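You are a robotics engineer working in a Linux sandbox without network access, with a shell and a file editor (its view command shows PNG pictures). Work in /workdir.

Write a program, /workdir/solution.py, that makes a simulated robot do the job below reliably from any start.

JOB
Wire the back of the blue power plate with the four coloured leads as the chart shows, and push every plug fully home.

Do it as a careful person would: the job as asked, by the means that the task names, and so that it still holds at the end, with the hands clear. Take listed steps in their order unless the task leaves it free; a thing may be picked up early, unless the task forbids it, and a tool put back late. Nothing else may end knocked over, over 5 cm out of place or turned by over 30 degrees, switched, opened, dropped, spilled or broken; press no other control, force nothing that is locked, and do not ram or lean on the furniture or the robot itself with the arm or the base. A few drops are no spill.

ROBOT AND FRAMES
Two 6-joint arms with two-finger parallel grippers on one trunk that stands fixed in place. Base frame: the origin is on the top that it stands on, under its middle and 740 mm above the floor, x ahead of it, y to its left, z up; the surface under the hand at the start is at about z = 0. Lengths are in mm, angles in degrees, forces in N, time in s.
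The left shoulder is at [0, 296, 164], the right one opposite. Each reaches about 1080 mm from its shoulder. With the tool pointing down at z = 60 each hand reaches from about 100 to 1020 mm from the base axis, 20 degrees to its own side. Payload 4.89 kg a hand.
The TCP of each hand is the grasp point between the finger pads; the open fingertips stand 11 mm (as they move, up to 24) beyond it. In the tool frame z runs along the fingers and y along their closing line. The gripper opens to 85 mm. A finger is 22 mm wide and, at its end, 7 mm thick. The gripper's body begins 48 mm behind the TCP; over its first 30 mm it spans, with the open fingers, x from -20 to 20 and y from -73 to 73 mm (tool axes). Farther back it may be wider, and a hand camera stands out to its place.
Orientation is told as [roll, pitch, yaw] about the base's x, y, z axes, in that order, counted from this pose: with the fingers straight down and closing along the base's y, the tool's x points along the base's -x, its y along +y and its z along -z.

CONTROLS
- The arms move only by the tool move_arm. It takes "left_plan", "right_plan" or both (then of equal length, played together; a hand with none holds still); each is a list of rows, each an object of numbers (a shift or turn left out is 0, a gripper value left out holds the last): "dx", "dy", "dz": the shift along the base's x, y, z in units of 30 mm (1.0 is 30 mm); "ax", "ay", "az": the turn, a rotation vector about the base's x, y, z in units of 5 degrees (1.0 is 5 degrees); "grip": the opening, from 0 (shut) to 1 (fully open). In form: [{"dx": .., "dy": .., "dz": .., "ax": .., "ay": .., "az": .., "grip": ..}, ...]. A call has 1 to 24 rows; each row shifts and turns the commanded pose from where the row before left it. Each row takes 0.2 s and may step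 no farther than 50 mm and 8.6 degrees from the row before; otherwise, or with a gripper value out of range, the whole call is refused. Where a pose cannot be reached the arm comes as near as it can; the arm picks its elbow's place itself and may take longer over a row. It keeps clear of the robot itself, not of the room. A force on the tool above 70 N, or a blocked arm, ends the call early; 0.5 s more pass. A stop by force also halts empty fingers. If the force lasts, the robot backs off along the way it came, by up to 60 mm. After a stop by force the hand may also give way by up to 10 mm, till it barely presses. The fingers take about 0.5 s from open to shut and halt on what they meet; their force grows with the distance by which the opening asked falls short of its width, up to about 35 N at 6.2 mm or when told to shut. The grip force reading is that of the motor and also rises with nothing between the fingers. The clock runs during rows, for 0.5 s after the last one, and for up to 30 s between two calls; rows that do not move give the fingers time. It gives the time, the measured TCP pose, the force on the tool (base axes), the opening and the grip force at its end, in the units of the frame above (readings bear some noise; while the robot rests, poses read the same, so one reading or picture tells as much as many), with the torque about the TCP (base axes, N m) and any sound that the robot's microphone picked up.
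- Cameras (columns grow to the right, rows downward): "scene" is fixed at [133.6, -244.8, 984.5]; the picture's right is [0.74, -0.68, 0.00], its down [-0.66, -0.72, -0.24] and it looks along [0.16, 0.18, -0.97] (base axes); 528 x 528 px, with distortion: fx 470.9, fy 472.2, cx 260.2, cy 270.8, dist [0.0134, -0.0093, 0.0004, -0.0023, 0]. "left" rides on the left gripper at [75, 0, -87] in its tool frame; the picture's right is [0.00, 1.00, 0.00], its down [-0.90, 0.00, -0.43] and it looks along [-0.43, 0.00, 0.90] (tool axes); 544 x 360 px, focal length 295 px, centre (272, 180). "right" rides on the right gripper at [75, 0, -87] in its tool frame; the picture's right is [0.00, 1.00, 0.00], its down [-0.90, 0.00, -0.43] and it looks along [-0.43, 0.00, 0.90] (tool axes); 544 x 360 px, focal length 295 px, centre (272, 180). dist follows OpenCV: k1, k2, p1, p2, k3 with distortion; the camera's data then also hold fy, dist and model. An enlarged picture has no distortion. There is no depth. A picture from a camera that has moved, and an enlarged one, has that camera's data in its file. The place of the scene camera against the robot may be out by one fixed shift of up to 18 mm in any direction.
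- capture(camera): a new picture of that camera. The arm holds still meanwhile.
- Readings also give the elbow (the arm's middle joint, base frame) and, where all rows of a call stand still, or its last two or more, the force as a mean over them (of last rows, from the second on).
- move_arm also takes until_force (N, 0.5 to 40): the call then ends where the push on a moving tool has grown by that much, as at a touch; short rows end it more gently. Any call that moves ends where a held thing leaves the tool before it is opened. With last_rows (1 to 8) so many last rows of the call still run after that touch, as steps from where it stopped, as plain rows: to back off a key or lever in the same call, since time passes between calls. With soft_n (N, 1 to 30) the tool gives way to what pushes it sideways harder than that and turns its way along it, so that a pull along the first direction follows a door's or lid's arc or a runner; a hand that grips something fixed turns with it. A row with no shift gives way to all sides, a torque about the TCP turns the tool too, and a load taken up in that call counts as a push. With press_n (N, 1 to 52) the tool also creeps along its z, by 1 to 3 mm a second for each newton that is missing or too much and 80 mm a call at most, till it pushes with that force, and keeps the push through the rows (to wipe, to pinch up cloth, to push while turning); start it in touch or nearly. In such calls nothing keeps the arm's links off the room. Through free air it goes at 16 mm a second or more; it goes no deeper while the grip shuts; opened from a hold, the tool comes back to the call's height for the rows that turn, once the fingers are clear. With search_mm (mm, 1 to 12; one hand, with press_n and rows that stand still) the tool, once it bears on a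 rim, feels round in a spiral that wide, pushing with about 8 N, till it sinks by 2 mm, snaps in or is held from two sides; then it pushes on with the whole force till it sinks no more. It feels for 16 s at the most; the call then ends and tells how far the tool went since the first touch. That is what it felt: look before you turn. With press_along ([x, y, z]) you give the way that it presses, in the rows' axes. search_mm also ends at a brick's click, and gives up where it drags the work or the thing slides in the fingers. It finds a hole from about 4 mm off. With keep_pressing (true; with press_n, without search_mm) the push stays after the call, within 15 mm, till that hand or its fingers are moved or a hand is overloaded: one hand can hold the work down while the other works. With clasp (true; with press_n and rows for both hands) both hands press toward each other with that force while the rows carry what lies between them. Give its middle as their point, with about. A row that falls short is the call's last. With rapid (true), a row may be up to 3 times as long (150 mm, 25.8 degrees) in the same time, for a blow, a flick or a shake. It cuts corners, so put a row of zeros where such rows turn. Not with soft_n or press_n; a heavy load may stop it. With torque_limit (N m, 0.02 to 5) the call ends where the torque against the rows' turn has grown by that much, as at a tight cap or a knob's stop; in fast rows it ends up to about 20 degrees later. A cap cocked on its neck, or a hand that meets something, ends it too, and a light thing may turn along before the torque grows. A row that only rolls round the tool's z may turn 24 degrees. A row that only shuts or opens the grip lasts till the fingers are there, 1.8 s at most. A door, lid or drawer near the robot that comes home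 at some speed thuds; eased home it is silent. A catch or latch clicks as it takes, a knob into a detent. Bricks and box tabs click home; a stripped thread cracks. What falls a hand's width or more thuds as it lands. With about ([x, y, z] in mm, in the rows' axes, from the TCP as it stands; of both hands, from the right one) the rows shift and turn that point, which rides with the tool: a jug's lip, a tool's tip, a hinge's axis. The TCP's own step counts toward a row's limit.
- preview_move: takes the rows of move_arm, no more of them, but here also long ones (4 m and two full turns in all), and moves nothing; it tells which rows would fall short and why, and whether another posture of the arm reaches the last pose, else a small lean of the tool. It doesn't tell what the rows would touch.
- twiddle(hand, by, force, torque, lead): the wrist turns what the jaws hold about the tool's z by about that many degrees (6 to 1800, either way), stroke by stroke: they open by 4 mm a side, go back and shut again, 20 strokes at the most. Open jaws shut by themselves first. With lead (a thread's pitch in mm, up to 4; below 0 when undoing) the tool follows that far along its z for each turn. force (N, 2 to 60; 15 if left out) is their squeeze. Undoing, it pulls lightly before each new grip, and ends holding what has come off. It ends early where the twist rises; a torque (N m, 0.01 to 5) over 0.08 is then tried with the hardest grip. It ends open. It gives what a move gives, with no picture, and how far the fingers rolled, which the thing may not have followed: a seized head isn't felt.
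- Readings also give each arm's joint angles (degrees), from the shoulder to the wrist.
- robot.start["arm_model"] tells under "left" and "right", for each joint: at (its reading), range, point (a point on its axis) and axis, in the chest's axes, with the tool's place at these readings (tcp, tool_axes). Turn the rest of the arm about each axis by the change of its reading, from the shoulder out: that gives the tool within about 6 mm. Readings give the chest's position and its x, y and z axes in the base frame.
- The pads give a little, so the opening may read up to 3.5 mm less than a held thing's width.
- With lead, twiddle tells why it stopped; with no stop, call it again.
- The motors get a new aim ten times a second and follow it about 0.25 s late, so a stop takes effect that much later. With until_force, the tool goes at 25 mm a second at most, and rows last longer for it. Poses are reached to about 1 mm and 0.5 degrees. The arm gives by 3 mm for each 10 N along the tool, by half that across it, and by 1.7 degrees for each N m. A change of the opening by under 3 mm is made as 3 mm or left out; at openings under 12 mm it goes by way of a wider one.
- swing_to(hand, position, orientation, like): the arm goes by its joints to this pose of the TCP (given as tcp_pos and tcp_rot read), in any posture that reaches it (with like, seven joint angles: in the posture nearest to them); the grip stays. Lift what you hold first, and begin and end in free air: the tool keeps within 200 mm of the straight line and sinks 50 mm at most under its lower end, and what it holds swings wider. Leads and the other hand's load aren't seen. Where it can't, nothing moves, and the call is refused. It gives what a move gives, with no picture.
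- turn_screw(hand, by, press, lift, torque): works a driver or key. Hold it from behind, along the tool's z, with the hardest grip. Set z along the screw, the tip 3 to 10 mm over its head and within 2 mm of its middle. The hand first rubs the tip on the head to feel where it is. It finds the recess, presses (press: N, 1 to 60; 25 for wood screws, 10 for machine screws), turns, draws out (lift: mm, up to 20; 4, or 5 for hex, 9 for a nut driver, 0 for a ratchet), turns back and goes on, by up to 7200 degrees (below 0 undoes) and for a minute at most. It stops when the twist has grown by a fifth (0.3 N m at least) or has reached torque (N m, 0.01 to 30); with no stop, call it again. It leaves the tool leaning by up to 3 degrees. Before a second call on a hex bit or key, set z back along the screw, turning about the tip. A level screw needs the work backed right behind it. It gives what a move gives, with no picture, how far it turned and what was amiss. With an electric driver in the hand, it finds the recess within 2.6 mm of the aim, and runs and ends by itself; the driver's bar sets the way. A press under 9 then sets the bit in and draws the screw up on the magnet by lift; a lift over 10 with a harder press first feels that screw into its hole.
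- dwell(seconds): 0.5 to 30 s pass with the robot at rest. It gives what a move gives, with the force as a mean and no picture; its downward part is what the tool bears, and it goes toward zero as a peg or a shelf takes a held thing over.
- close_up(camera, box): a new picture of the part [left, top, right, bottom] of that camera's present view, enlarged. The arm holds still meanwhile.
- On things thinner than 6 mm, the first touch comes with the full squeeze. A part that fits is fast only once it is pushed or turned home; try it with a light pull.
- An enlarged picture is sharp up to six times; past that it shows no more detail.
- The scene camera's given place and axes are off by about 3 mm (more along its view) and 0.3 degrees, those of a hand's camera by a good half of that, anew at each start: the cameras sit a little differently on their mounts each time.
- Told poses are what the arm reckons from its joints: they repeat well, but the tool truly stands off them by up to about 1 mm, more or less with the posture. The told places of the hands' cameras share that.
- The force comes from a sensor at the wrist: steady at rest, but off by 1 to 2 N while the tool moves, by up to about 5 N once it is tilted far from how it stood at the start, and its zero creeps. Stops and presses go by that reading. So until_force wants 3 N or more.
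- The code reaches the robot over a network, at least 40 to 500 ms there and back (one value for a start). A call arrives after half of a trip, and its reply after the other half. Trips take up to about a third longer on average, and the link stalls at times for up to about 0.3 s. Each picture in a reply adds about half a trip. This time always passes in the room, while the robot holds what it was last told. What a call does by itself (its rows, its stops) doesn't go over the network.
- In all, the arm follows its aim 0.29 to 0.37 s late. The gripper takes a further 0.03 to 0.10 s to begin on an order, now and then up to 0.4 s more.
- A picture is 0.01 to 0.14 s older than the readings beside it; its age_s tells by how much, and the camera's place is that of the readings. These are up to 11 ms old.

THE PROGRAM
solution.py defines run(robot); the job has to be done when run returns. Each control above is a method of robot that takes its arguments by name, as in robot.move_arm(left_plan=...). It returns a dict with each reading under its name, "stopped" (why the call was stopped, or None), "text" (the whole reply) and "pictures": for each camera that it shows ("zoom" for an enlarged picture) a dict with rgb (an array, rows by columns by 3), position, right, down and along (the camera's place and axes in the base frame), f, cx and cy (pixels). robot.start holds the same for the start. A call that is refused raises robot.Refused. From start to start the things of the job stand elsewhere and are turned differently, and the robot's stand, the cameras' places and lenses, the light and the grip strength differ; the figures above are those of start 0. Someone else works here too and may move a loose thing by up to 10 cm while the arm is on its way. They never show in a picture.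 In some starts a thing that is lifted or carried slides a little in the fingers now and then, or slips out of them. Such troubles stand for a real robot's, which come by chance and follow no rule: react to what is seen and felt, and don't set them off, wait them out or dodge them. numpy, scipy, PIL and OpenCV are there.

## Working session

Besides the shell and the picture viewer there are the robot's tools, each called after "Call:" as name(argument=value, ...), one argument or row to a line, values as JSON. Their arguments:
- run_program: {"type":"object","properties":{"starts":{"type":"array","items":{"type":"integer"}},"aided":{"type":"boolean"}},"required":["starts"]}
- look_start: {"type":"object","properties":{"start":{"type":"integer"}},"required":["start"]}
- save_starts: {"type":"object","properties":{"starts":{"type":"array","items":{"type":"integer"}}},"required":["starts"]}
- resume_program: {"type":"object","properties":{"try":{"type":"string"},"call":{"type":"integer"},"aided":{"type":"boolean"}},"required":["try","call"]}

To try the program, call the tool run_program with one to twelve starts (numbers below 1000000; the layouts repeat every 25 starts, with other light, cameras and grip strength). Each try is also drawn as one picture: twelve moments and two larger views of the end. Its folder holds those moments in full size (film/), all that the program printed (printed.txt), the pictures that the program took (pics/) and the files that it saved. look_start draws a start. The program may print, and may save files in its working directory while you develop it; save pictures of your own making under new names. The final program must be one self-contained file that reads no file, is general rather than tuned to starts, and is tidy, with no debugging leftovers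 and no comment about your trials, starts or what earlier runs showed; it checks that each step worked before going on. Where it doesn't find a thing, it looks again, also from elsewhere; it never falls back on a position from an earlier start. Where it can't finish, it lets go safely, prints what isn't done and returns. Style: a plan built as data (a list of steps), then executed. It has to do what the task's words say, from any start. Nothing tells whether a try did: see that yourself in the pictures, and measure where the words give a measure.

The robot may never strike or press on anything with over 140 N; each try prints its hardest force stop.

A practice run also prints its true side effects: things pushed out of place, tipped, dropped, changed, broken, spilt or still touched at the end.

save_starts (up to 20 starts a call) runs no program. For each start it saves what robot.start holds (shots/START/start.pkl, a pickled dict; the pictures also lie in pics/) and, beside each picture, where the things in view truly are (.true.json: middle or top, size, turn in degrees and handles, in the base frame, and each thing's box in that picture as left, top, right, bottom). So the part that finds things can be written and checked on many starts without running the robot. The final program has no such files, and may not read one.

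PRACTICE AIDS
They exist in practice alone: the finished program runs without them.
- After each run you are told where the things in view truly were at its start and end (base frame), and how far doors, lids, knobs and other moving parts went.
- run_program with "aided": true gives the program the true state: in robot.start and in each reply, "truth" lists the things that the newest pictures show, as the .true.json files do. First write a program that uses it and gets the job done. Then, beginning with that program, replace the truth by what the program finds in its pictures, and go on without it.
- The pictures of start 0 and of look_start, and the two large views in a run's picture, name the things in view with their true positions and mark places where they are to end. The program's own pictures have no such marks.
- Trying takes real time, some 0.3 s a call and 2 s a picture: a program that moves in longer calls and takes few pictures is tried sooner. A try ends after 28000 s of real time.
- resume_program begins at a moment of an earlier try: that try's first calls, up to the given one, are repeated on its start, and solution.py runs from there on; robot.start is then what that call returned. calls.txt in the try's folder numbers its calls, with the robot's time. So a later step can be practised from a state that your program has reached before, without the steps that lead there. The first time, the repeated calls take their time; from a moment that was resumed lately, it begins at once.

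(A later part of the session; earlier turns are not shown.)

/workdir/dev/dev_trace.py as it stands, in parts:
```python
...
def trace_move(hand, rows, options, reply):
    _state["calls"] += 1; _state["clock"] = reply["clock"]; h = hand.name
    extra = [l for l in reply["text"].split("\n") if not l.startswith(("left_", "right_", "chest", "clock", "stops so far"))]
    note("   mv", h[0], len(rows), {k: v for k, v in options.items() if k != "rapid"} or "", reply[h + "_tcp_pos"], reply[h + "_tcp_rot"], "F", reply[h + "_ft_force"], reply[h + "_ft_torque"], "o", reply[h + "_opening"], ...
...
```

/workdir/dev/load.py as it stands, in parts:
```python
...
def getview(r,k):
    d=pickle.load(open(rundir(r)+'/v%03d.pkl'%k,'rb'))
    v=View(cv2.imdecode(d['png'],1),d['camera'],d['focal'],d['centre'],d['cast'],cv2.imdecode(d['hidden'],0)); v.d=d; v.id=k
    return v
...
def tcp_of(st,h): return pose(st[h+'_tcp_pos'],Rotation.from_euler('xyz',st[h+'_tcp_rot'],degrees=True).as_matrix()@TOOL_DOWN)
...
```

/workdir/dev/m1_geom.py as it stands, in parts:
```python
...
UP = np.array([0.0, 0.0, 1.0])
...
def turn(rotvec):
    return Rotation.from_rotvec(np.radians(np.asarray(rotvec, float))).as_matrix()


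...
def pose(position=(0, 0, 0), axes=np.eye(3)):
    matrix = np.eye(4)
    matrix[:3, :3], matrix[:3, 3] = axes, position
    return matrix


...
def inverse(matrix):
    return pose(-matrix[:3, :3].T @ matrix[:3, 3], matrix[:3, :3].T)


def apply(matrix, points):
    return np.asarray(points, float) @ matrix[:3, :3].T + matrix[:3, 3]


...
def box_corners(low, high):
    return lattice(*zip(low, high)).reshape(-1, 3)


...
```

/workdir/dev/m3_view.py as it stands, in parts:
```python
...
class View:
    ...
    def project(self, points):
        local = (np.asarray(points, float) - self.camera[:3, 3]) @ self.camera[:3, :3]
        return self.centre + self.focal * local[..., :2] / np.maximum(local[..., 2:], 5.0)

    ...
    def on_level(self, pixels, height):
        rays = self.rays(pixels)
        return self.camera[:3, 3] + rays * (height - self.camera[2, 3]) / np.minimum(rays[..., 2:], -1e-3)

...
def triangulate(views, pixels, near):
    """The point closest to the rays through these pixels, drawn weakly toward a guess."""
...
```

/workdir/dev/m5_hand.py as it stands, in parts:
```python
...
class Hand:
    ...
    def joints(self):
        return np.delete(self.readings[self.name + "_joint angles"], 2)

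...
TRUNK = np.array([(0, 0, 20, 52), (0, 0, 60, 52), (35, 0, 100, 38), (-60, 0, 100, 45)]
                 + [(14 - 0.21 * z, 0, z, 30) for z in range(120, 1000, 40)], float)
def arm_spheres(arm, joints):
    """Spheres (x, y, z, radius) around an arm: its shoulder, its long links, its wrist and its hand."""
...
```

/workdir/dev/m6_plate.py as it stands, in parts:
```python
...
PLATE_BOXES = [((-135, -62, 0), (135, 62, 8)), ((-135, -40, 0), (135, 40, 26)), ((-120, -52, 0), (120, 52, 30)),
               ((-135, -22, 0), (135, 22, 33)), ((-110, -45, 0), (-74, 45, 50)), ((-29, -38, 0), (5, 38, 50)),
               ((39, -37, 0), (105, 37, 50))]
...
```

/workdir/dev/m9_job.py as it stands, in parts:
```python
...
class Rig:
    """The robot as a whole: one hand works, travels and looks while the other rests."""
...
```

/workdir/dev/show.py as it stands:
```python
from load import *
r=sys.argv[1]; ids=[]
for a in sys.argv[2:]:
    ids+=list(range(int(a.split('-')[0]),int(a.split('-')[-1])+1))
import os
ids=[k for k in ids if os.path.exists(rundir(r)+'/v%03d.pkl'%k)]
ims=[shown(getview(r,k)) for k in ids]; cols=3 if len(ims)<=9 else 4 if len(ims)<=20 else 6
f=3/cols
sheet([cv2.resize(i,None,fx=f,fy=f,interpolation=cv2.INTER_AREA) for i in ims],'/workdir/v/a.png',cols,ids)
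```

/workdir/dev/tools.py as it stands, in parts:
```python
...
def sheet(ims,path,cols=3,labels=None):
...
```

```bash
cd /workdir/dev; for n in 0 10 17 21; do echo == $n; grep -v "   mv\|   view" ../runs/013_start$n/log.txt | cut -c1-230; grep "   mv" ../runs/013_start$n/log.txt | grep -v "o [0-9.]*$" | cut -c1-330; done; python3 show.py 013_start0 0-20
```

```text
== 0
   6.7 c2 w4 guess [354. -84.  50.]
  11.3 c4 w8 plate [ 374.68 -102.04    0.  ] -86.64
  25.5 c12 w18 calibration 31 [-1.84 -2.04  2.28  0.2  -0.05  0.11  1.81 -3.5   0.13 -0.   -0.07 -0.07  0.14  0.04 -0.14 -0.02 -0.01  0.09 -0.11 -0.06  0.1  -0.01  0.02 -0.01] rms 0.04
  25.5 c12 w18 right [ 371.29 -104.05    0.13] -86.71
  90.0 c49 w63 calibration 32 [-1.24  0.57  2.38  0.11 -0.06  0.11  1.81 -2.76 -0.31  0.01 -0.12  0.11 -0.04 -0.03 -0.04 -0.1   0.11 -0.1   0.17  0.03 -0.01 -0.03 -0.11  0.07] rms 0.04
  90.0 c49 w63 left [ 372.03 -104.01   -0.31] -86.53
  98.8 c53 w69 cpu 5.05
   3.4 c1 w1    mv l 13  [449.9, 540.0, 420.7] [0.0, -0.2, 0.1] F [-0.4, -0.5, -0.7] [0.09, -0.08, -0.01] o 85.0 left joints allow a turn about the tool's z of: [130.0, -210.0]
   6.7 c2 w3    mv r 11  [329.6, -760.1, 419.7] [0.0, 0.0, -29.9] F [0.2, 0.2, -0.1] [-0.01, 0.04, -0.01] o 85.0 right joints allow a turn about the tool's z of: [210.0, -130.0]
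  11.3 c3 w7    mv r 15  [384.0, -84.7, 357.7] [0.1, 25.5, 0.0] F [0.2, -0.1, 0.2] [0.02, -0.02, 0.0] o 85.0 right joints allow a turn about the tool's z of: [150.0, -190.0]
  13.4 c5 w9    mv r 3  [404.7, -102.1, 198.1] [0.0, 25.5, 0.0] F [0.0, 0.3, 0.4] [-0.03, -0.03, 0.04] o 85.0 right joints allow a turn about the tool's z of: [150.0, -190.0]
  17.2 c7 w12    mv r 11  [471.7, -187.2, 253.4] [-29.8, 37.8, -103.0] F [0.1, 1.2, -0.3] [-0.09, 0.04, 0.04] o 85.0 right joints allow a turn about the tool's z of: [100.0, -250.0]
  21.7 c9 w15    mv r 15  [277.8, -16.5, 253.6] [-29.4, 37.7, 77.5] F [1.9, -0.4, -0.2] [0.02, 0.15, -0.11] o 85.0 right joints allow a turn about the tool's z of: [190.0, -160.0]
  25.5 c11 w18    mv r 11  [401.6, -4.7, 268.6] [23.6, 8.3, -169.7] F [0.2, -0.5, 0.1] [0.05, 0.03, 0.0] o 85.0 right joints allow a turn about the tool's z of: [310.0, -30.0]
  27.5 c13 w19    mv r 1  [401.5, -4.6, 268.6] [23.6, 8.4, -169.7] F [0.0, -0.5, -0.2] [0.05, -0.01, 0.03] o 14.3 right joints allow a turn about the tool's z of: [310.0, -30.0]
  29.4 c15 w21    mv r 1  [401.5, -4.6, 268.6] [23.6, 8.4, -169.7] F [-0.1, -0.4, 0.1] [0.05, -0.01, 0.02] o 85.0 right joints allow a turn about the tool's z of: [310.0, -30.0]
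  34.7 c16 w24    mv r 21  [528.2, -326.0, 482.1] [0.2, 25.5, 0.0] F [0.0, 0.7, -0.5] [-0.09, 0.02, 0.04] o 85.0 right joints allow a turn about the tool's z of: [170.0, -170.0]
  37.2 c18 w26    mv r 5  [358.3, -335.7, 481.9] [0.3, 25.5, 0.1] F [0.0, 0.4, 0.4] [-0.04, -0.03, 0.03] o 85.0 right joints allow a turn about the tool's z of: [180.0, -160.0]
  39.4 c20 w27    mv r 4  [345.3, -106.2, 481.7] [0.0, 25.5, -0.2] F [0.3, -0.3, 0.3] [0.04, 0.0, 0.0] o 85.0 right joints allow a turn about the tool's z of: [150.0, -190.0]
  41.7 c22 w29    mv r 4  [514.7, -95.9, 482.1] [0.1, 25.5, -0.2] F [-0.7, 0.8, 0.0] [-0.11, -0.11, 0.07] o 85.0 right joints allow a turn about the tool's z of: [150.0, -190.0]
  43.7 c24 w31    mv r 3  [500.9, 17.8, 467.9] [15.3, 24.6, 6.4] F [0.3, 0.2, -0.4] [-0.01, 0.04, 0.01] o 85.0 right joints allow a turn about the tool's z of: [150.0, -190.0]
  46.2 c26 w33    mv r 5  [331.9, 124.3, 482.7] [-0.1, 25.5, 0.0] F [0.5, -0.1, 0.3] [0.02, 0.02, 0.0] o 85.0 right joints allow a turn about the tool's z of: [130.0, -210.0]
  48.5 c28 w35    mv r 4  [164.8, 41.4, 458.8] [-12.3, 0.0, 24.2] F [0.7, 0.0, -0.1] [0.01, 0.1, -0.01] o 85.0 right joints allow a turn about the tool's z of: [130.0, -210.0]
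  53.0 c30 w38    mv r 15  [234.2, -534.5, 365.7] [47.0, 43.6, -40.0] F [0.1, 0.6, 0.0] [-0.01, 0.03, -0.05] o 85.0 right joints allow a turn about the tool's z of: [200.0, -140.0]
  57.1 c32 w41    mv r 14  [170.7, -76.0, 376.4] [-42.7, 23.5, 34.1] F [3.2, -0.1, -0.1] [-0.01, 0.26, -0.26] o 85.0 right hand out of reach, approached as far as the arm can: row 13 (row 13: the arm would meet the other arm; short by 62.0 mm and 11.0 degrees) right joints allow a turn about the tool's z of: [140.0, -200.0]
  58.2 c33 w42    mv r 5  [170.8, -75.9, 376.4] [-42.6, 23.6, 34.0] F [2.7, 0.0, 0.4] [0.04, 0.24, -0.22] o 85.0 right hand out of reach, approached as far as the arm can: row 1 (row 1: the arm would meet the other arm; short by 18.0 mm and 11.0 degrees) right joints allow a turn about the tool's z of: [140.0, -200.0]
  59.9 c34 w43    mv r 4  [126.6, -57.2, 390.4] [-32.0, -2.7, 15.6] F [1.6, -0.6, -0.2] [0.07, 0.18, -0.08] o 85.0 right joints allow a turn about the tool's z of: [110.0, -230.0]
  63.0 c36 w45    mv r 12  [232.1, 133.5, 466.2] [-0.1, -0.1, -39.7] F [-0.5, -1.1, -0.2] [0.16, -0.09, -0.01] o 85.0 right hand out of reach, approached as far as the arm can: row 8 (row 8: the arm would meet the other arm; short by 30.0 mm and 8.0 degrees) right joints allow a turn about the tool's z of: [70.0, -270.0]
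  64.2 c37 w46    mv r 5  [232.0, 133.4, 466.2] [0.0, -0.1, -39.6] F [-0.5, -1.0, -0.3] [0.15, -0.09, -0.01] o 85.0 right hand out of reach, approached as far as the arm can: row 1 (row 1: the arm would meet the other arm; short by 17.0 mm and 11.0 degrees) right joints allow a turn about the tool's z of: [70.0, -270.0]
  65.7 c38 w47    mv r 3  [381.4, 119.2, 494.2] [-7.0, 13.5, -63.2] F [-0.1, -0.1, 0.2] [-0.01, -0.02, -0.01] o 85.0 right joints allow a turn about the tool's z of: [70.0, -270.0]
  71.3 c40 w50    mv r 21  [330.3, -759.7, 420.2] [0.0, 0.2, -30.1] F [0.4, -0.4, -0.2] [0.07, 0.06, -0.02] o 85.0 right joints allow a turn about the tool's z of: [210.0, -130.0]
  75.1 c41 w53    mv l 14  [374.4, -132.1, 199.2] [0.1, 25.4, -89.8] F [-0.4, -0.1, 0.4] [0.01, -0.07, 0.0] o 85.0 left joints allow a turn about the tool's z of: [140.0, -200.0]
  78.4 c43 w55    mv l 9  [460.1, -4.6, 254.8] [-29.6, 37.7, -12.8] F [-2.4, -1.0, -0.2] [0.1, -0.25, 0.06] o 85.0 left joints allow a turn about the tool's z of: [180.0, -170.0]
  82.0 c45 w57    mv l 10  [472.6, -129.7, 270.0] [23.6, 8.4, 100.2] F [-1.5, 0.0, 0.1] [0.01, -0.19, 0.05] o 85.0 left joints allow a turn about the tool's z of: [300.0, -40.0]
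  88.5 c47 w62    mv l 24  [250.0, -158.6, 249.9] [-7.4, 25.0, 178.3] F [0.6, 0.1, -1.4] [0.01, -0.01, -0.01] o 85.0 left joints allow a turn about the tool's z of: [60.0, -280.0]
  90.0 c48 w63    mv l 3  [250.2, -159.2, 250.4] [-18.7, 49.3, 171.2] F [0.4, 0.8, -0.5] [-0.06, -0.04, -0.07] o 85.0 left joints allow a turn about the tool's z of: [70.0, -270.0]
  92.1 c50 w64    mv l 1  [250.2, -159.1, 250.3] [-18.7, 49.4, 171.2] F [0.8, 0.5, -0.6] [-0.05, -0.02, -0.03] o 13.6 left joints allow a turn about the tool's z of: [70.0, -270.0]
  94.0 c52 w65    mv l 1  [250.2, -159.1, 250.3] [-18.7, 49.4, 171.2] F [0.5, 0.3, -0.2] [-0.03, -0.01, -0.03] o 85.0 left joints allow a turn about the tool's z of: [70.0, -270.0]
  98.8 c53 w69    mv l 19  [449.9, 540.2, 420.3] [0.1, -0.1, -0.1] F [-0.7, -0.4, 0.1] [0.08, -0.12, -0.01] o 85.0 left joints allow a turn about the tool's z of: [130.0, -210.0]
== 10
   6.2 c2 w4 guess [ 242. -460.   50.]
   8.9 c4 w6 plate [ 293.67 -449.86    0.  ] -95.89
  21.9 c12 w17 calibration 31 [-1.37  0.28  0.57 -0.04  0.09  0.02  1.    0.22 -0.82  0.03  0.08 -0.37  0.09 -0.12  0.02 -0.76  0.04 -0.3  -0.01 -0.38 -0.01  0.69  0.45  0.08] rms 0.07
  21.9 c12 w17 right [ 293.79 -450.88   -0.82] -96.26
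  86.9 c47 w62 calibration 31 [ 1.6   1.09 -2.35  0.06 -0.18 -0.08  1.53 -0.45 -0.15 -0.01  0.01  0.03  0.07  0.05  0.09 -0.02 -0.   -0.15 -0.12  0.04  0.05  0.06 -0.09 -0.04] rms 0.03
  86.9 c47 w62 left [ 293.06 -451.34   -0.15] -95.86
  94.8 c51 w67 cpu 4.76
   4.0 c1 w2    mv l 16  [450.1, 540.3, 419.9] [-0.1, 0.0, 0.1] F [1.4, 0.0, 0.8] [0.02, 0.19, 0.0] o 85.0 left joints allow a turn about the tool's z of: [130.0, -210.0]
   6.2 c2 w3    mv r 7  [329.3, -760.2, 419.6] [0.0, 0.1, -30.0] F [0.5, 0.3, 0.3] [-0.03, 0.06, 0.01] o 85.0 right joints allow a turn about the tool's z of: [210.0, -130.0]
   8.9 c3 w6    mv r 7  [271.0, -460.7, 358.4] [-0.2, 25.7, -0.2] F [0.5, -0.1, 0.0] [0.02, 0.04, 0.04] o 85.0 right joints allow a turn about the tool's z of: [200.0, -140.0]
  11.0 c5 w8    mv r 4  [323.0, -450.6, 198.0] [-0.1, 25.7, -0.2] F [0.2, 0.3, -0.3] [-0.04, 0.03, 0.07] o 85.0 right joints allow a turn about the tool's z of: [190.0, -150.0]
  14.1 c7 w10    mv r 9  [349.8, -325.9, 248.0] [19.0, 49.2, 99.0] F [1.6, -1.7, -1.4] [-0.01, 0.18, -0.19] o 85.0 right joints allow a turn about the tool's z of: [230.0, -120.0]
  18.4 c9 w13    mv r 15  [292.6, -588.7, 247.1] [-0.4, 53.6, -90.4] F [0.9, 2.4, 1.9] [-0.41, 0.04, 0.09] o 85.0 right joints allow a turn about the tool's z of: [160.0, -180.0]
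  21.9 c11 w16    mv r 11  [363.1, -505.8, 273.3] [-12.5, 0.2, 174.2] F [0.9, 0.5, 0.7] [-0.09, 0.11, 0.02] o 85.0 right joints allow a turn about the tool's z of: [30.0, -310.0]
  24.2 c13 w18    mv r 1  [363.2, -505.3, 274.0] [-12.5, 0.2, 174.2] F [0.8, 0.6, 0.3] [-0.08, 0.1, 0.02] o 14.0 right joints allow a turn about the tool's z of: [30.0, -310.0]
  25.9 c15 w19    mv r 1  [363.2, -505.3, 274.0] [-12.5, 0.2, 174.2] F [0.9, 0.7, 0.5] [-0.11, 0.11, 0.02] o 85.0 right joints allow a turn about the tool's z of: [30.0, -310.0]
  29.6 c16 w21    mv r 14  [409.4, -691.3, 482.2] [0.0, 25.4, -0.1] F [0.3, 0.5, 0.0] [-0.07, 0.03, 0.06] o 85.0 right joints allow a turn about the tool's z of: [210.0, -130.0]
  31.6 c18 w23    mv r 4  [239.2, -673.3, 481.9] [-0.1, 25.3, -0.2] F [0.4, 0.3, -0.6] [-0.02, 0.09, 0.05] o 85.0 right joints allow a turn about the tool's z of: [230.0, -110.0]
  33.7 c20 w25    mv r 4  [262.5, -445.0, 481.9] [-0.4, 25.4, -0.2] F [1.6, 0.2, 0.4] [-0.02, 0.15, 0.04] o 85.0 right joints allow a turn about the tool's z of: [200.0, -140.0]
  35.7 c22 w27    mv r 4  [433.1, -462.3, 481.8] [-0.2, 25.5, -0.1] F [-0.2, 0.3, 0.0] [-0.04, -0.05, 0.06] o 85.0 right joints allow a turn about the tool's z of: [190.0, -150.0]
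  37.9 c24 w28    mv r 5  [456.5, -233.4, 481.9] [-0.4, 25.5, -0.1] F [0.0, 0.3, -0.3] [-0.04, 0.0, 0.05] o 85.0 right joints allow a turn about the tool's z of: [170.0, -180.0]
  40.1 c26 w30    mv r 5  [287.4, -216.3, 482.2] [-0.2, 25.4, -0.1] F [0.8, 0.9, -0.6] [-0.11, 0.13, 0.1] o 85.0 right joints allow a turn about the tool's z of: [160.0, -180.0]
  42.6 c28 w32    mv r 6  [51.3, -147.5, 390.9] [-32.0, -3.0, 15.5] F [1.5, -0.7, 0.3] [0.12, 0.2, -0.09] o 85.0 right joints allow a turn about the tool's z of: [100.0, -240.0]
  48.9 c30 w36    mv r 24  [269.0, -771.6, 369.6] [-43.7, 38.3, -167.3] F [0.9, 1.7, 2.2] [-0.35, 0.12, -0.01] o 85.0 right joints allow a turn about the tool's z of: [120.0, -220.0]
  50.7 c31 w37    mv r 5  [91.2, -858.3, 366.4] [-47.1, 43.8, 159.7] F [2.0, 0.9, 2.3] [-0.21, 0.33, -0.02] o 85.0 right joints allow a turn about the tool's z of: [120.0, -220.0]
  56.6 c33 w40    mv r 24  [59.4, -307.1, 397.1] [-43.1, 23.8, -4.6] F [2.2, -0.6, -0.6] [0.0, 0.24, -0.19] o 85.0 right joints allow a turn about the tool's z of: [130.0, -220.0]
  58.8 c34 w42    mv r 7  [16.9, -393.3, 378.8] [-45.0, 18.4, 42.2] F [2.2, -0.7, -0.3] [0.03, 0.2, -0.19] o 85.0 right joints allow a turn about the tool's z of: [130.0, -210.0]
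  62.2 c36 w44    mv r 11  [330.1, -13.3, 390.5] [-31.9, -3.0, -44.7] F [1.2, -0.5, -1.0] [0.0, 0.19, -0.05] o 85.0 right joints allow a turn about the tool's z of: [80.0, -260.0]
  67.2 c38 w48    mv r 18  [329.6, -761.0, 419.7] [-0.1, 0.2, -29.9] F [0.8, 0.7, -0.1] [-0.09, 0.11, 0.0] o 85.0 right joints allow a turn about the tool's z of: [210.0, -130.0]
  73.1 c39 w52    mv l 22  [328.1, -411.2, 205.9] [-1.1, 25.1, 58.8] F [0.5, -0.3, 0.7] [0.05, 0.08, -0.03] o 85.0 left hand out of reach, approached as far as the arm can: row 21 (row 21: the arm would meet the other arm; short by 24.0 mm and 1.0 degrees) left joints allow a turn about the tool's z of: [290.0, -50.0]
  75.9 c40 w53    mv l 6  [323.1, -414.7, 195.4] [-15.5, 24.5, -6.4] F [0.3, -0.3, 0.7] [0.03, 0.04, -0.02] o 85.0 left joints allow a turn about the tool's z of: [220.0, -120.0]
  79.0 c42 w56    mv l 9  [325.6, -439.3, 198.9] [12.7, 18.0, 95.4] F [0.2, 0.2, 0.0] [-0.05, 0.07, -0.01] o 85.0 left joints allow a turn about the tool's z of: [330.0, -20.0]
  83.4 c44 w59    mv l 16  [374.1, -334.5, 247.1] [-15.9, -13.9, -98.5] F [0.8, -0.6, 0.7] [0.06, 0.11, -0.05] o 85.0 left joints allow a turn about the tool's z of: [120.0, -220.0]
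  86.9 c46 w61    mv l 11  [364.6, -393.8, 274.9] [12.4, 0.0, -174.3] F [1.0, 0.3, -0.8] [-0.08, 0.16, -0.04] o 85.0 left joints allow a turn about the tool's z of: [60.0, -290.0]
  88.7 c48 w63    mv l 1  [364.6, -393.8, 274.9] [12.4, 0.0, -174.3] F [1.0, 0.3, -0.6] [-0.06, 0.16, -0.03] o 14.4 left joints allow a turn about the tool's z of: [60.0, -290.0]
  90.3 c50 w64    mv l 1  [364.6, -393.8, 274.9] [12.4, 0.0, -174.3] F [1.0, 0.3, -0.6] [-0.07, 0.16, -0.03] o 84.6 left joints allow a turn about the tool's z of: [60.0, -290.0]
  94.8 c51 w67    mv l 18  [449.4, 539.4, 421.2] [0.1, -0.1, -0.2] F [0.7, 0.2, -0.1] [0.0, 0.11, -0.01] o 84.6 left joints allow a turn about the tool's z of: [130.0, -210.0]
== 17
   6.2 c2 w4 guess [ 306. -540.   50.]
   8.9 c4 w6 plate [ 337. -514.    0.] -90.0
  22.2 c12 w16 calibration 31 [ 0.17  1.68  2.91  0.04 -0.21  0.05  1.68  1.28  0.31 -0.02  0.05 -0.13 -0.12 -0.06  0.02 -0.11 -0.02 -0.08  0.17 -0.09  0.02  0.05  0.18  0.12] rms 0.04
  22.2 c12 w16 right [ 338.28 -515.68    0.31] -90.13
  85.8 c47 w61 calibration 32 [ 0.14  0.03 -1.67  0.08 -0.11  0.11  1.68 -0.39 -0.04 -0.03  0.06 -0.22  0.1  -0.02 -0.06 -0.12  0.03 -0.09  0.02 -0.07  0.08  0.    0.07  0.07] rms 0.04
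  85.8 c47 w61 left [ 336.61 -515.68   -0.04] -90.22
  94.1 c51 w66 cpu 4.77
   4.0 c1 w2    mv l 16  [449.8, 540.2, 420.3] [-0.1, 0.0, -0.1] F [0.3, -0.3, 0.0] [0.05, 0.04, -0.01] o 85.1 left joints allow a turn about the tool's z of: [130.0, -210.0]
   6.2 c2 w3    mv r 7  [329.7, -759.7, 419.4] [0.0, 0.0, -30.1] F [-0.4, -0.2, -0.1] [0.03, -0.05, 0.0] o 85.1 right joints allow a turn about the tool's z of: [210.0, -130.0]
   8.9 c3 w6    mv r 5  [335.9, -540.3, 358.2] [-0.3, 25.3, 0.1] F [-0.3, -0.4, 0.9] [0.06, -0.12, -0.01] o 85.1 right joints allow a turn about the tool's z of: [210.0, -140.0]
  10.9 c5 w7    mv r 3  [366.9, -513.8, 197.8] [-0.2, 25.5, 0.1] F [-0.3, -0.4, 1.0] [0.06, -0.1, 0.02] o 85.1 right joints allow a turn about the tool's z of: [200.0, -140.0]
  14.1 c7 w10    mv r 9  [393.0, -388.9, 247.9] [18.9, 49.1, 98.9] F [-0.2, -0.1, 0.1] [0.01, 0.01, 0.02] o 85.1 right joints allow a turn about the tool's z of: [240.0, -100.0]
  18.8 c9 w13    mv r 16  [336.5, -653.7, 246.7] [-0.1, 53.4, -90.0] F [0.5, -1.0, -3.0] [0.46, 0.04, 0.09] o 85.1 right joints allow a turn about the tool's z of: [160.0, -180.0]
  22.2 c11 w16    mv r 10  [405.9, -568.7, 273.7] [-12.3, 0.0, 174.2] F [-0.5, -0.3, -0.7] [0.06, -0.1, -0.01] o 85.1 right joints allow a turn about the tool's z of: [40.0, -310.0]
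  24.1 c13 w17    mv r 1  [406.1, -568.9, 274.3] [-12.4, 0.1, 174.3] F [-0.4, -0.6, -1.2] [0.12, -0.08, -0.01] o 14.1 right joints allow a turn about the tool's z of: [40.0, -310.0]
  26.1 c15 w19    mv r 1  [406.1, -568.9, 274.2] [-12.4, 0.1, 174.3] F [-0.4, -0.4, -0.8] [0.08, -0.06, -0.01] o 85.1 right joints allow a turn about the tool's z of: [40.0, -310.0]
  29.9 c16 w21    mv r 14  [477.1, -744.5, 482.4] [-0.3, 25.2, -0.1] F [-0.4, -0.2, 0.7] [0.02, -0.09, -0.01] o 85.1 right joints allow a turn about the tool's z of: [210.0, -130.0]
  31.9 c18 w23    mv r 4  [307.1, -744.2, 482.7] [-0.3, 25.1, -0.3] F [-0.6, 0.0, 0.6] [-0.01, -0.12, -0.01] o 85.1 right joints allow a turn about the tool's z of: [230.0, -110.0]
  34.3 c20 w25    mv r 5  [306.6, -514.1, 482.3] [-0.1, 25.1, 0.1] F [0.0, -0.9, 0.9] [0.13, -0.06, -0.04] o 85.1 right joints allow a turn about the tool's z of: [210.0, -140.0]
  37.2 c22 w27    mv r 4  [477.3, -514.5, 482.7] [-0.1, 25.4, 0.2] F [-1.1, -0.2, 0.8] [0.01, -0.19, 0.02] o 85.1 right joints allow a turn about the tool's z of: [190.0, -150.0]
  40.3 c24 w29    mv r 5  [476.6, -284.9, 483.1] [-0.1, 25.4, 0.1] F [-0.1, -0.1, 1.1] [0.01, -0.08, 0.0] o 85.1 right joints allow a turn about the tool's z of: [170.0, -170.0]
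  42.6 c26 w31    mv r 5  [307.3, -284.9, 482.4] [-0.1, 25.4, 0.1] F [0.3, 0.2, 0.8] [-0.01, -0.02, 0.01] o 85.1 right joints allow a turn about the tool's z of: [170.0, -170.0]
  45.3 c28 w33    mv r 7  [72.2, -197.2, 379.1] [-45.1, 18.3, 42.7] F [-0.7, 0.4, -1.3] [-0.14, -0.06, 0.04] o 85.1 right joints allow a turn about the tool's z of: [130.0, -210.0]
  51.4 c30 w38    mv r 24  [336.8, -805.0, 372.2] [-33.4, 55.6, -135.7] F [0.2, -0.7, -4.2] [0.6, -0.04, 0.07] o 85.1 right joints allow a turn about the tool's z of: [140.0, -200.0]
  53.1 c31 w39    mv r 5  [153.3, -934.8, 360.2] [-33.1, 61.2, -167.3] F [0.2, -0.6, -5.5] [0.62, -0.44, 0.09] o 85.1 right joints allow a turn about the tool's z of: [140.0, -200.0]
  59.2 c33 w43    mv r 24  [40.4, -392.8, 402.8] [-43.1, 45.4, 37.6] F [-0.6, 0.5, -0.5] [-0.1, 0.04, 0.09] o 85.1 right joints allow a turn about the tool's z of: [150.0, -190.0]
  61.0 c34 w44    mv r 5  [57.9, -455.0, 365.8] [-46.8, 43.7, 70.3] F [-0.8, 1.1, -2.4] [-0.31, -0.15, -0.01] o 85.1 right joints allow a turn about the tool's z of: [160.0, -190.0]
  65.0 c36 w47    mv r 13  [348.8, -40.4, 359.1] [-32.6, 60.9, 43.1] F [-1.3, 0.1, -0.3] [-0.08, 0.0, 0.16] o 85.1 right joints allow a turn about the tool's z of: [170.0, -170.0]
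  70.0 c38 w50    mv r 19  [329.2, -759.4, 419.8] [0.0, -0.1, -29.9] F [-0.5, 0.5, 0.2] [-0.06, -0.07, 0.01] o 85.1 right joints allow a turn about the tool's z of: [210.0, -130.0]
  75.8 c39 w53    mv l 24  [336.3, -483.9, 199.9] [-0.2, 25.4, 90.1] F [-0.1, -0.7, 0.2] [0.09, -0.02, 0.02] o 85.1 left joints allow a turn about the tool's z of: [330.0, -20.0]
  76.8 c40 w54    mv l 1  [336.6, -483.7, 199.6] [-0.2, 25.3, 90.1] F [-0.2, -0.5, -0.3] [0.02, -0.04, 0.02] o 85.1 left joints allow a turn about the tool's z of: [330.0, -20.0]
  79.9 c42 w56    mv l 9  [367.1, -400.5, 262.7] [-30.8, 22.1, -12.7] F [-0.2, 0.4, -0.6] [-0.09, 0.0, 0.07] o 85.1 left joints allow a turn about the tool's z of: [220.0, -130.0]
  83.0 c44 w58    mv l 9  [406.2, -393.4, 248.6] [-0.3, -16.7, -120.2] F [-0.3, 0.2, -0.5] [-0.03, -0.04, 0.03] o 85.1 left joints allow a turn about the tool's z of: [110.0, -240.0]
  85.8 c46 w60    mv l 7  [409.5, -442.6, 269.8] [23.2, 8.4, 160.3] F [0.1, 0.3, -0.8] [-0.09, 0.01, 0.0] o 85.1 left joints allow a turn about the tool's z of: [30.0, -310.0]
  87.7 c48 w62    mv l 1  [409.5, -442.5, 269.8] [23.2, 8.4, 160.2] F [-0.2, -0.3, -0.8] [-0.02, -0.03, 0.02] o 14.1 left joints allow a turn about the tool's z of: [30.0, -310.0]
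  89.5 c50 w63    mv l 1  [409.5, -442.5, 269.7] [23.2, 8.4, 160.2] F [0.2, -0.4, -0.4] [0.02, 0.02, 0.0] o 84.8 left joints allow a turn about the tool's z of: [30.0, -310.0]
  94.1 c51 w66    mv l 19  [449.7, 540.1, 419.4] [0.0, -0.1, 0.1] F [-0.2, 0.3, 0.1] [-0.04, -0.04, 0.01] o 84.8 left joints allow a turn about the tool's z of: [130.0, -210.0]
== 21
   6.7 c2 w4 guess [ 326. -188.   50.]
  11.0 c4 w7 plate [ 338.87 -194.58    0.  ] -95.05
  25.2 c12 w18 calibration 31 [ 0.61 -0.76 -0.05 -0.19 -0.05 -0.06 -0.45  0.57 -0.12  0.01 -0.01 -0.32  0.09 -0.11 -0.09  0.11  0.09 -0.02 -0.11 -0.06  0.1  -0.09  0.09 -0.02] rms 0.03
  25.2 c12 w18 right [ 339.47 -194.19   -0.12] -95.37
  96.3 c49 w68 calibration 32 [ 1.03 -0.53  1.45 -0.14 -0.1  -0.03 -0.09  1.53  0.34  0.02 -0.07 -0.21 -0.22 -0.1  -0.01 -0.08  0.14 -0.12  0.17  0.08 -0.01  0.13 -0.11  0.23] rms 0.04
  96.3 c49 w68 left [ 340.4  -194.63    0.34] -95.26
 104.4 c53 w73 cpu 4.98
   4.0 c1 w2    mv l 16  [449.3, 539.7, 420.2] [0.0, -0.1, 0.0] F [-0.1, -0.3, 0.0] [0.05, -0.01, 0.0] o 85.1 left joints allow a turn about the tool's z of: [130.0, -210.0]
   6.7 c2 w4    mv r 8  [330.2, -759.6, 420.4] [0.0, -0.1, -30.0] F [0.4, -0.2, 0.3] [0.01, 0.06, 0.02] o 85.1 right joints allow a turn about the tool's z of: [210.0, -130.0]
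  11.0 c3 w7    mv r 13  [355.9, -187.9, 357.6] [0.0, 25.5, 0.1] F [0.6, -0.5, 0.2] [0.03, 0.07, -0.01] o 85.1 right joints allow a turn about the tool's z of: [160.0, -180.0]
  13.2 c5 w9    mv r 3  [368.6, -195.0, 198.3] [0.1, 25.6, 0.1] F [0.7, -0.4, -0.2] [0.04, 0.11, -0.01] o 85.1 right joints allow a turn about the tool's z of: [160.0, -180.0]
  16.7 c7 w11    mv r 9  [395.0, -318.6, 248.8] [-19.1, 49.2, -98.9] F [0.5, 0.1, 0.4] [-0.08, 0.02, 0.04] o 85.1 right joints allow a turn about the tool's z of: [130.0, -220.0]
  21.4 c9 w14    mv r 15  [242.0, -109.6, 254.1] [-29.7, 37.7, 77.3] F [-0.7, 0.0, 0.3] [-0.02, -0.02, 0.04] o 85.1 right joints allow a turn about the tool's z of: [190.0, -160.0]
  25.2 c11 w17    mv r 11  [367.0, -97.6, 268.8] [23.4, 8.5, -169.8] F [0.3, -0.9, -0.3] [0.06, 0.04, 0.0] o 85.1 right joints allow a turn about the tool's z of: [320.0, -30.0]
  27.4 c13 w19    mv r 1  [366.9, -97.6, 268.7] [23.4, 8.5, -169.8] F [0.3, -0.4, -0.5] [-0.01, 0.05, -0.01] o 14.4 right joints allow a turn about the tool's z of: [320.0, -30.0]
  29.6 c15 w20    mv r 1  [366.9, -97.6, 268.6] [23.4, 8.5, -169.8] F [0.4, -0.6, -0.7] [0.0, 0.05, -0.01] o 85.1 right joints allow a turn about the tool's z of: [320.0, -30.0]
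  34.9 c16 w24    mv r 21  [458.2, -434.0, 482.4] [0.0, 25.2, -0.1] F [0.6, 0.1, -0.4] [-0.01, 0.12, 0.03] o 85.1 right joints allow a turn about the tool's z of: [190.0, -160.0]
  37.2 c18 w26    mv r 4  [289.4, -418.1, 482.3] [0.0, 25.3, -0.1] F [0.3, 0.0, 0.2] [-0.02, 0.03, 0.02] o 85.1 right joints allow a turn about the tool's z of: [190.0, -150.0]
  39.8 c20 w28    mv r 5  [308.9, -190.2, 482.2] [0.0, 25.6, -0.1] F [1.0, -0.7, 0.5] [0.07, 0.1, -0.02] o 85.1 right joints allow a turn about the tool's z of: [160.0, -180.0]
  42.4 c22 w30    mv r 5  [478.4, -204.8, 482.2] [0.1, 25.6, -0.1] F [0.6, -0.2, -0.1] [0.0, 0.1, 0.03] o 85.1 right joints allow a turn about the tool's z of: [160.0, -180.0]
  45.0 c24 w32    mv r 5  [494.4, 10.0, 481.7] [-0.1, 25.5, -30.0] F [0.4, -0.8, 0.1] [0.08, 0.02, -0.02] o 85.1 right joints allow a turn about the tool's z of: [120.0, -220.0]
  47.5 c26 w34    mv r 5  [328.9, 38.8, 481.8] [0.3, 25.3, 0.0] F [0.5, -0.7, 0.2] [0.07, 0.05, -0.01] o 85.1 right joints allow a turn about the tool's z of: [140.0, -210.0]
  50.3 c28 w36    mv r 7  [130.1, 84.8, 408.1] [-6.5, -11.3, -23.7] F [0.4, 0.1, -1.2] [-0.05, 0.04, -0.03] o 85.1 right hand out of reach, approached as far as the arm can: row 6 (row 6: the arm would meet the other arm; short by 41.0 mm and 10.0 degrees) right joints allow a turn about the tool's z of: [0.0, -20.0]
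  52.0 c29 w37    mv r 4  [82.7, 76.0, 396.9] [15.7, -13.6, -51.4] F [0.1, 0.4, -0.5] [-0.05, 0.0, -0.05] o 85.1 right joints allow a turn about the tool's z of: [30.0, -270.0]
  58.4 c31 w41    mv r 24  [303.7, -632.4, 390.0] [-32.4, -2.8, 135.4] F [-0.2, 0.6, 0.1] [-0.06, 0.0, -0.07] o 85.1 right joints allow a turn about the tool's z of: [40.0, -310.0]
  59.6 c32 w42    mv r 1  [303.9, -632.2, 390.0] [-32.2, -2.9, 135.6] F [0.3, 1.0, 0.0] [-0.11, 0.05, -0.07] o 85.1 right joints allow a turn about the tool's z of: [40.0, -310.0]
  65.9 c34 w46    mv r 24  [68.3, -173.6, 398.6] [0.0, -16.6, -30.1] F [0.2, 0.0, -0.8] [-0.01, 0.01, -0.03] o 85.1 right joints allow a turn about the tool's z of: [70.0, -270.0]
  67.1 c35 w47    mv r 1  [68.3, -173.6, 398.6] [0.0, -16.4, -30.2] F [0.3, -0.3, -0.7] [0.04, 0.03, -0.03] o 85.1 right joints allow a turn about the tool's z of: [70.0, -270.0]
  70.9 c37 w50    mv r 11  [350.7, 135.6, 459.4] [-0.2, -2.5, -90.0] F [0.7, -0.2, -0.5] [0.0, 0.1, 0.0] o 85.1 right joints allow a turn about the tool's z of: [30.0, -310.0]
  76.5 c39 w53    mv r 20  [330.2, -759.1, 420.0] [0.0, 0.1, -30.1] F [0.4, -0.2, -1.1] [0.02, 0.06, 0.01] o 85.1 right joints allow a turn about the tool's z of: [210.0, -130.0]
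  80.6 c40 w56    mv l 15  [338.3, -224.3, 199.2] [0.0, 25.7, -90.1] F [-0.2, 0.0, 0.5] [-0.02, 0.03, -0.06] o 85.1 left joints allow a turn about the tool's z of: [140.0, -200.0]
  84.0 c42 w59    mv l 9  [463.8, -138.2, 249.9] [-19.2, 49.2, -9.0] F [-0.2, 1.0, 0.8] [-0.03, -0.06, 0.02] o 85.1 left joints allow a turn about the tool's z of: [190.0, -150.0]
  87.9 c44 w61    mv l 11  [395.1, -265.3, 274.9] [12.2, 0.1, 95.7] F [0.0, 0.1, 0.3] [-0.02, 0.02, -0.03] o 85.1 left joints allow a turn about the tool's z of: [320.0, -30.0]
  91.8 c46 w64    mv l 24  [299.8, -242.7, 267.7] [0.0, 0.0, -36.1] F [-0.1, -0.3, 0.0] [0.04, 0.0, 0.01] o 85.1 left hand out of reach, approached as far as the arm can: row 11 (row 11: the arm would meet the other arm; short by 10.0 mm and 13.0 degrees) left joints allow a turn about the tool's z of: [190.0, -150.0]
  92.9 c47 w65    mv l 12  [299.9, -242.7, 267.5] [0.0, 0.0, -36.0] F [0.1, -0.2, 0.4] [0.03, 0.03, 0.02] o 85.1 left hand out of reach, approached as far as the arm can: row 1 (row 1: the arm would meet the other arm; short by 6.0 mm and 14.0 degrees) left joints allow a turn about the tool's z of: [190.0, -150.0]
  96.3 c48 w67    mv l 12  [308.5, -81.5, 261.4] [30.6, 22.4, -167.4] F [1.0, 0.7, -0.1] [-0.12, 0.02, -0.03] o 85.1 left joints allow a turn about the tool's z of: [50.0, -290.0]
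  98.4 c50 w69    mv l 1  [308.3, -81.6, 262.3] [30.6, 22.3, -167.3] F [1.1, 0.6, 0.1] [-0.13, 0.05, -0.02] o 14.1 left joints allow a turn about the tool's z of: [50.0, -290.0]
 100.4 c52 w70    mv l 1  [308.3, -81.6, 262.2] [30.6, 22.3, -167.3] F [1.1, 0.9, 0.1] [-0.18, 0.04, -0.04] o 85.1 left joints allow a turn about the tool's z of: [50.0, -290.0]
 104.4 c53 w73    mv l 15  [449.7, 540.1, 419.6] [0.0, 0.0, -0.2] F [0.2, -0.3, 0.2] [0.05, 0.03, 0.01] o 85.1 left joints allow a turn about the tool's z of: [130.0, -210.0]
```

View /workdir/v/a.png

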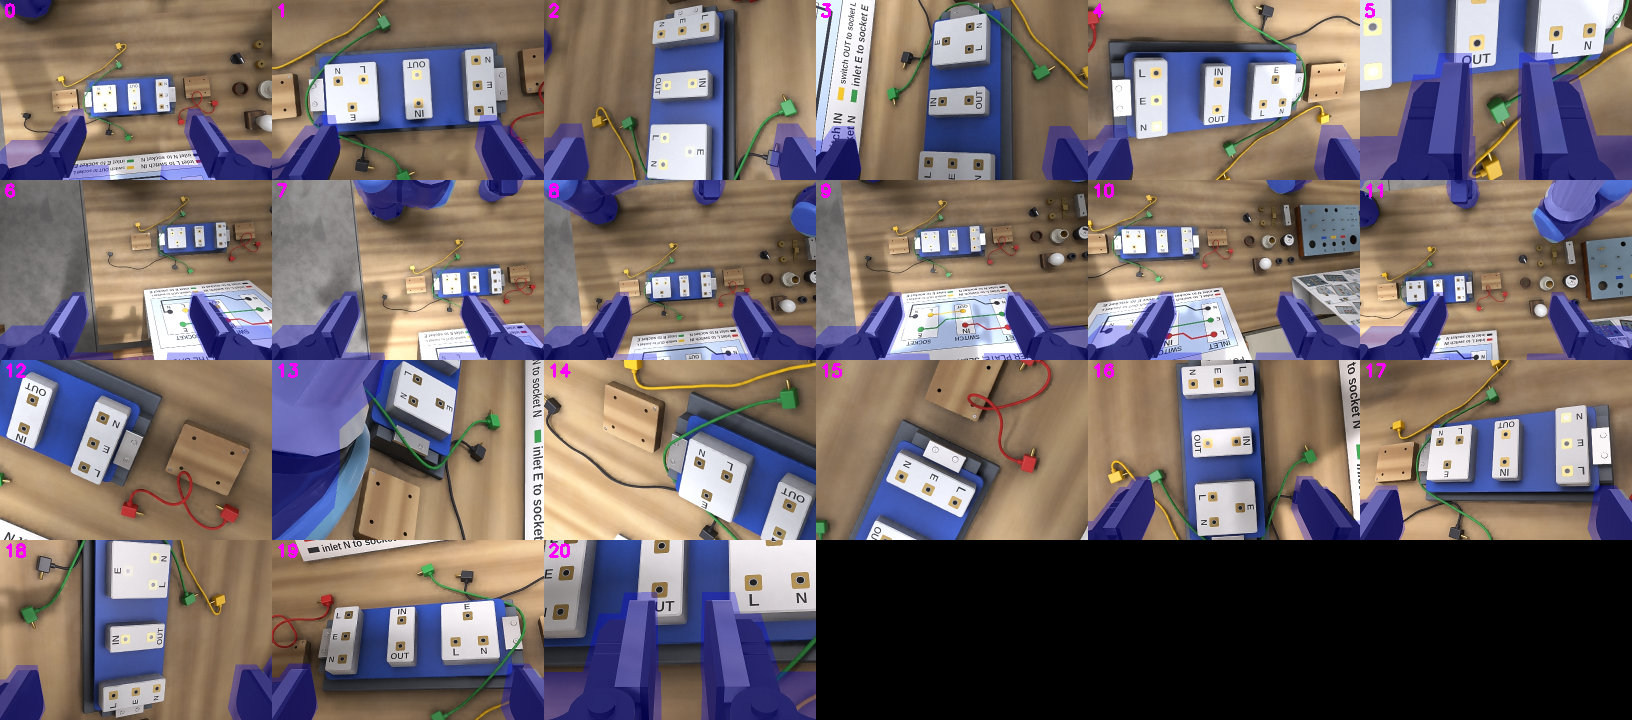

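```bash
cd /workdir/dev; sed -i 's/if not l.startswith(("left_", "right_", "chest", "clock", "stops so far"))/if not l.startswith(("left_", "right_", "chest", "clock", "stops so far")) and "joints allow" not in l/' dev_trace.py
cat > t2.py <<'E'
from load import *
import re,ast
class R: pass
r=R(); r.start=pickle.load(open('../shots/0/start.pkl','rb')); rig=Rig(r)
for f in sorted(glob.glob('../runs/%s*/log.txt'%sys.argv[1])):
    for l in open(f):
        if 'would meet' in l and ' mv ' in l:
            h=rig.hands[0 if ' mv l' in l else 1]; a=re.findall(r'\[[-0-9., ]*\]',l)
            T=tcp_of({'x_tcp_pos':ast.literal_eval(a[0]),'x_tcp_rot':ast.literal_eval(a[1])},'x'); q=h.arm.joints(T)
            parts=arm_spheres(h.arm,q); S=np.vstack(parts); O=rig.room.others[h]
            names=sum([[n+str(i) for i in range(len(p))] for n,p in zip(('sh','ln','wr','hd'),parts)],[]); on=['tr%d'%i for i in range(len(TRUNK))]+names
            D=cdist(S[:,:3],O[:,:3])-S[:,3:]-O[:,3]; i,j=np.unravel_index(D[:,len(TRUNK):].argmin(),D[:,len(TRUNK):].shape); j+=len(TRUNK)
            D2=cdist(parts[3][:,:3],S[:29,:3])-parts[3][:,3:]-S[:29,3]; a,b=np.unravel_index(D2.argmin(),D2.shape)
            print(f[8:19],h.name,q.round(),names[i],on[j],round(D[i,j]),'trunk',round(D[:,:len(TRUNK)].min()),'self',a,names[b],round(D2.min()),re.search(r'would meet ([^;]*)',l).group(1))
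E
python3 t2.py 013
cat > t3.py <<'E'
from load import *
def over(v,P,boxes,f=1.5):
    im=cv2.resize(v.rgb,None,fx=f,fy=f,interpolation=cv2.INTER_CUBIC)
    for lo,hi in boxes:
        c=apply(P,box_corners(lo,hi)); q=(v.project(c)+.5)*f-.5
        for i in (1,3,5,7):
            for k in (2,4):
                if not i&k: cv2.line(im,tuple(q[i].round().astype(int)),tuple(q[i|k].round().astype(int)),(255,0,0),1)
    return im
if __name__=='__main__':
    P=pickle.load(open('../runs/013_start0/right.pkl','rb'))[1]
    sheet([over(getview('013_start0',k),P,PLATE_BOXES+[((160,-32,0),(240,32,20)),((-240,-32,0),(-160,32,20))]) for k in (12,13,14,15)],'../v/a.png',2)
E
python3 t3.py
```

```text
013_start0/ right [ 67.   6.  81.  45. 114.  33.] wr11 ln8 50 trunk 124 self 3 wr1 89 the other arm
013_start0/ right [ 67.   6.  81.  45. 114.  33.] wr11 ln8 50 trunk 125 self 3 wr1 89 the other arm
013_start0/ right [59. 13. 58. 71. 90. 99.] hd4 ln8 30 trunk 188 self 3 wr1 119 the other arm
013_start0/ right [59. 13. 58. 71. 90. 99.] hd4 ln8 30 trunk 188 self 3 wr1 119 the other arm
013_start10 left [ 57.  47.  51. 110.  68. 119.] hd1 ln0 40 trunk 110 self 3 wr1 150 the other arm
013_start21 right [ 72.   7.  73.  72. 101.  97.] wr12 ln8 29 trunk 112 self 3 wr1 103 the other arm
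013_start21 left [59. 28. 66. 94. 90. 23.] hd2 ln2 40 trunk 128 self 3 wr1 128 the other arm
013_start21 left [59. 28. 66. 94. 90. 23.] hd2 ln2 40 trunk 128 self 3 wr1 128 the other arm
```

View /workdir/v/a.png

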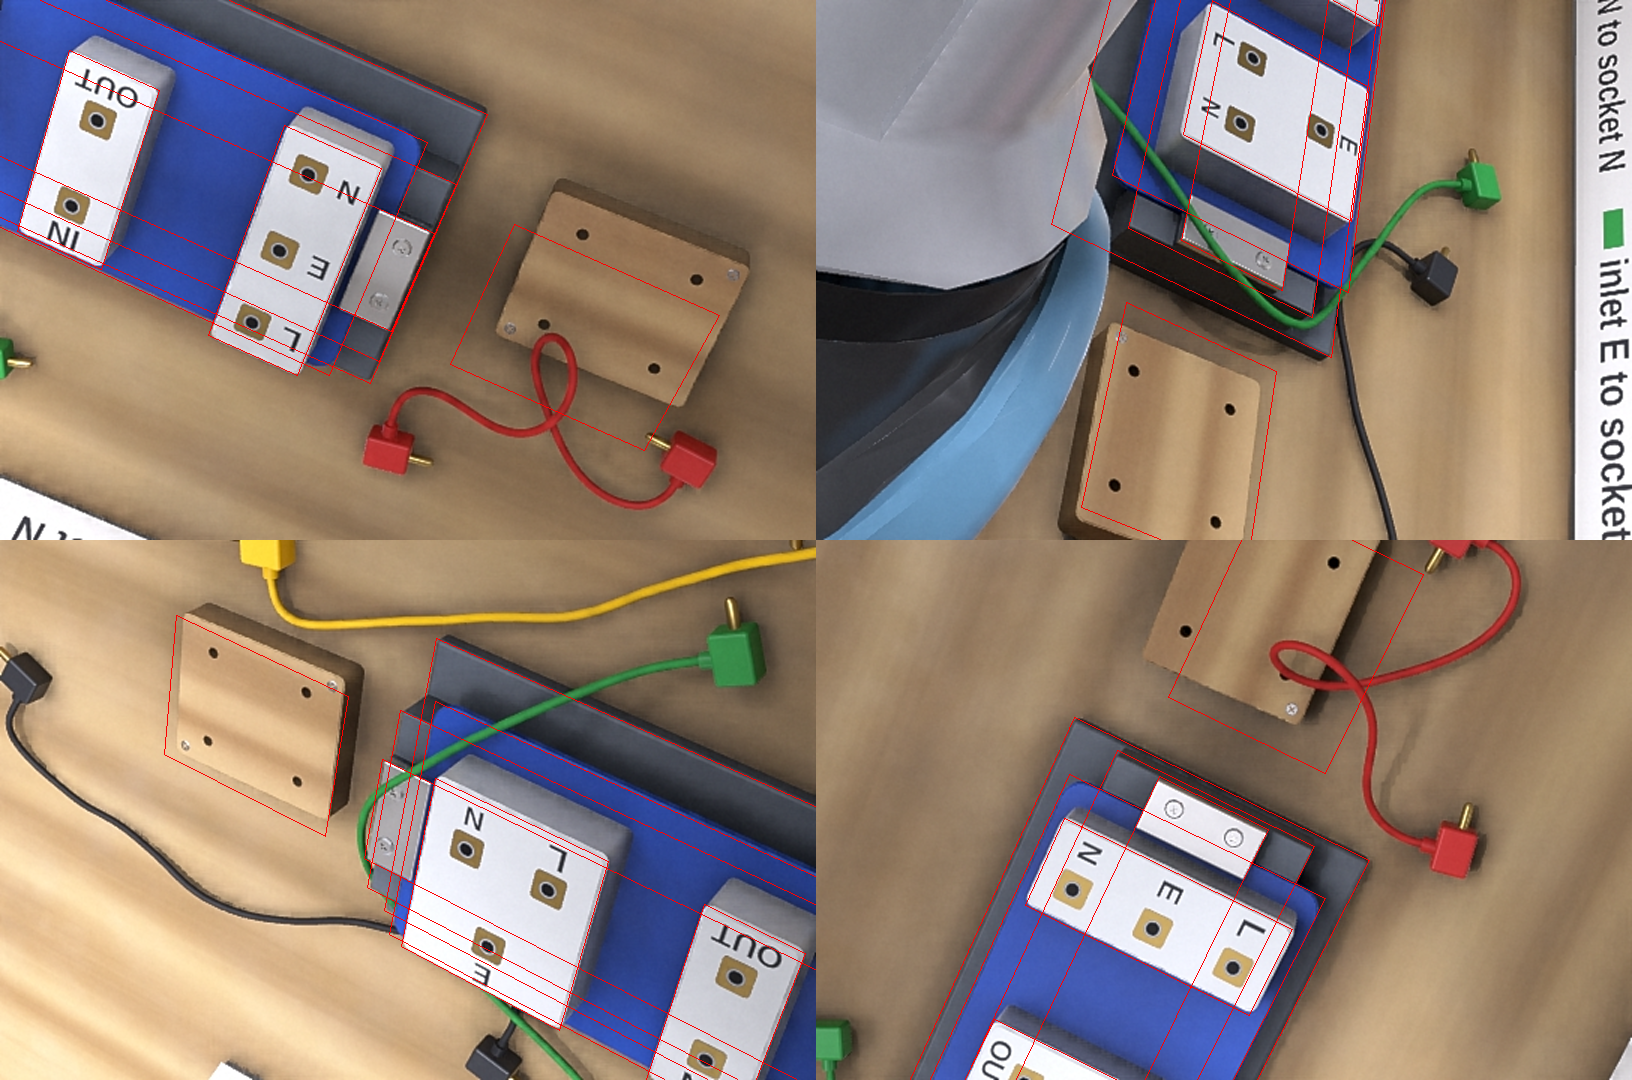

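```bash
cd /workdir/dev; python3 - <<'E'
from load import *
P=pickle.load(open('../runs/013_start0/right.pkl','rb'))[1]
a,b=getview('013_start0',13),getview('013_start0',14)
for p,q in [((1133,371),(306,692)),((1230,409),(297,782)),((1114,485),(213,653)),((1215,522),(208,741)),((1110,322),(346,674))]:
    print(apply(inverse(P),triangulate([a,b],[(np.array(p)-[816,0])/1.5,(np.array(q)-[0,540])/1.5],[370,-300,15])))
print(apply(inverse(P),b.on_level((np.array([[190,615],[346,674],[330,822],[174,750]])-[0,540])/1.5,15)))
d=[]
for n in range(25):
    T={t['name']:t for f in glob.glob(f'../shots/{n}/pics/*.true.json') for t in json.load(open(f))['things']}
    if 'wiring chart' in T and 'clamped power plate' in T:
        p,c=T['clamped power plate'],T['wiring chart']; d.append([*apply(inverse(pose(p['centre'],turn(UP*p['yaw']))),c['centre'])[:2],c['yaw']-p['yaw']])
print(np.min(d,0),np.max(d,0))
print({t['name']:(t['centre'],t.get('size'),t.get('yaw')) for k in range(6,12) for t in getview('013_start0',k).d['truth'] if 'plug' not in t['name'] and 'lead' not in t['name']})
E
```

```text
[181.31 -21.27  14.06]
[179.4   18.82  14.28]
[225.12 -19.44  14.3 ]
[223.3   20.58  14.02]
[166.32 -34.19  12.7 ]
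[[237.52 -30.98  14.56]
 [165.11 -36.6   14.65]
 [161.77  28.91  14.66]
 [239.15  32.33  14.56]]
[-96.09 226.28  -1.  ] [ 29.07 307.36   6.  ]
{'fuse board leaflet': ([575.0, 664.0, 133.0], [420.0, 193.0, 265.0], -84.0), 'cable bush': ([430.0, 373.0, 11.0], [27.0, 26.0, 22.0], -84.0), 'voltmeter': ([341.0, 409.0, 17.0], [54.0, 54.0, 34.0], -104.0), 'wiring chart': ([651.0, -77.0, 133.0], [420.0, 193.0, 265.0], -85.0)}
```

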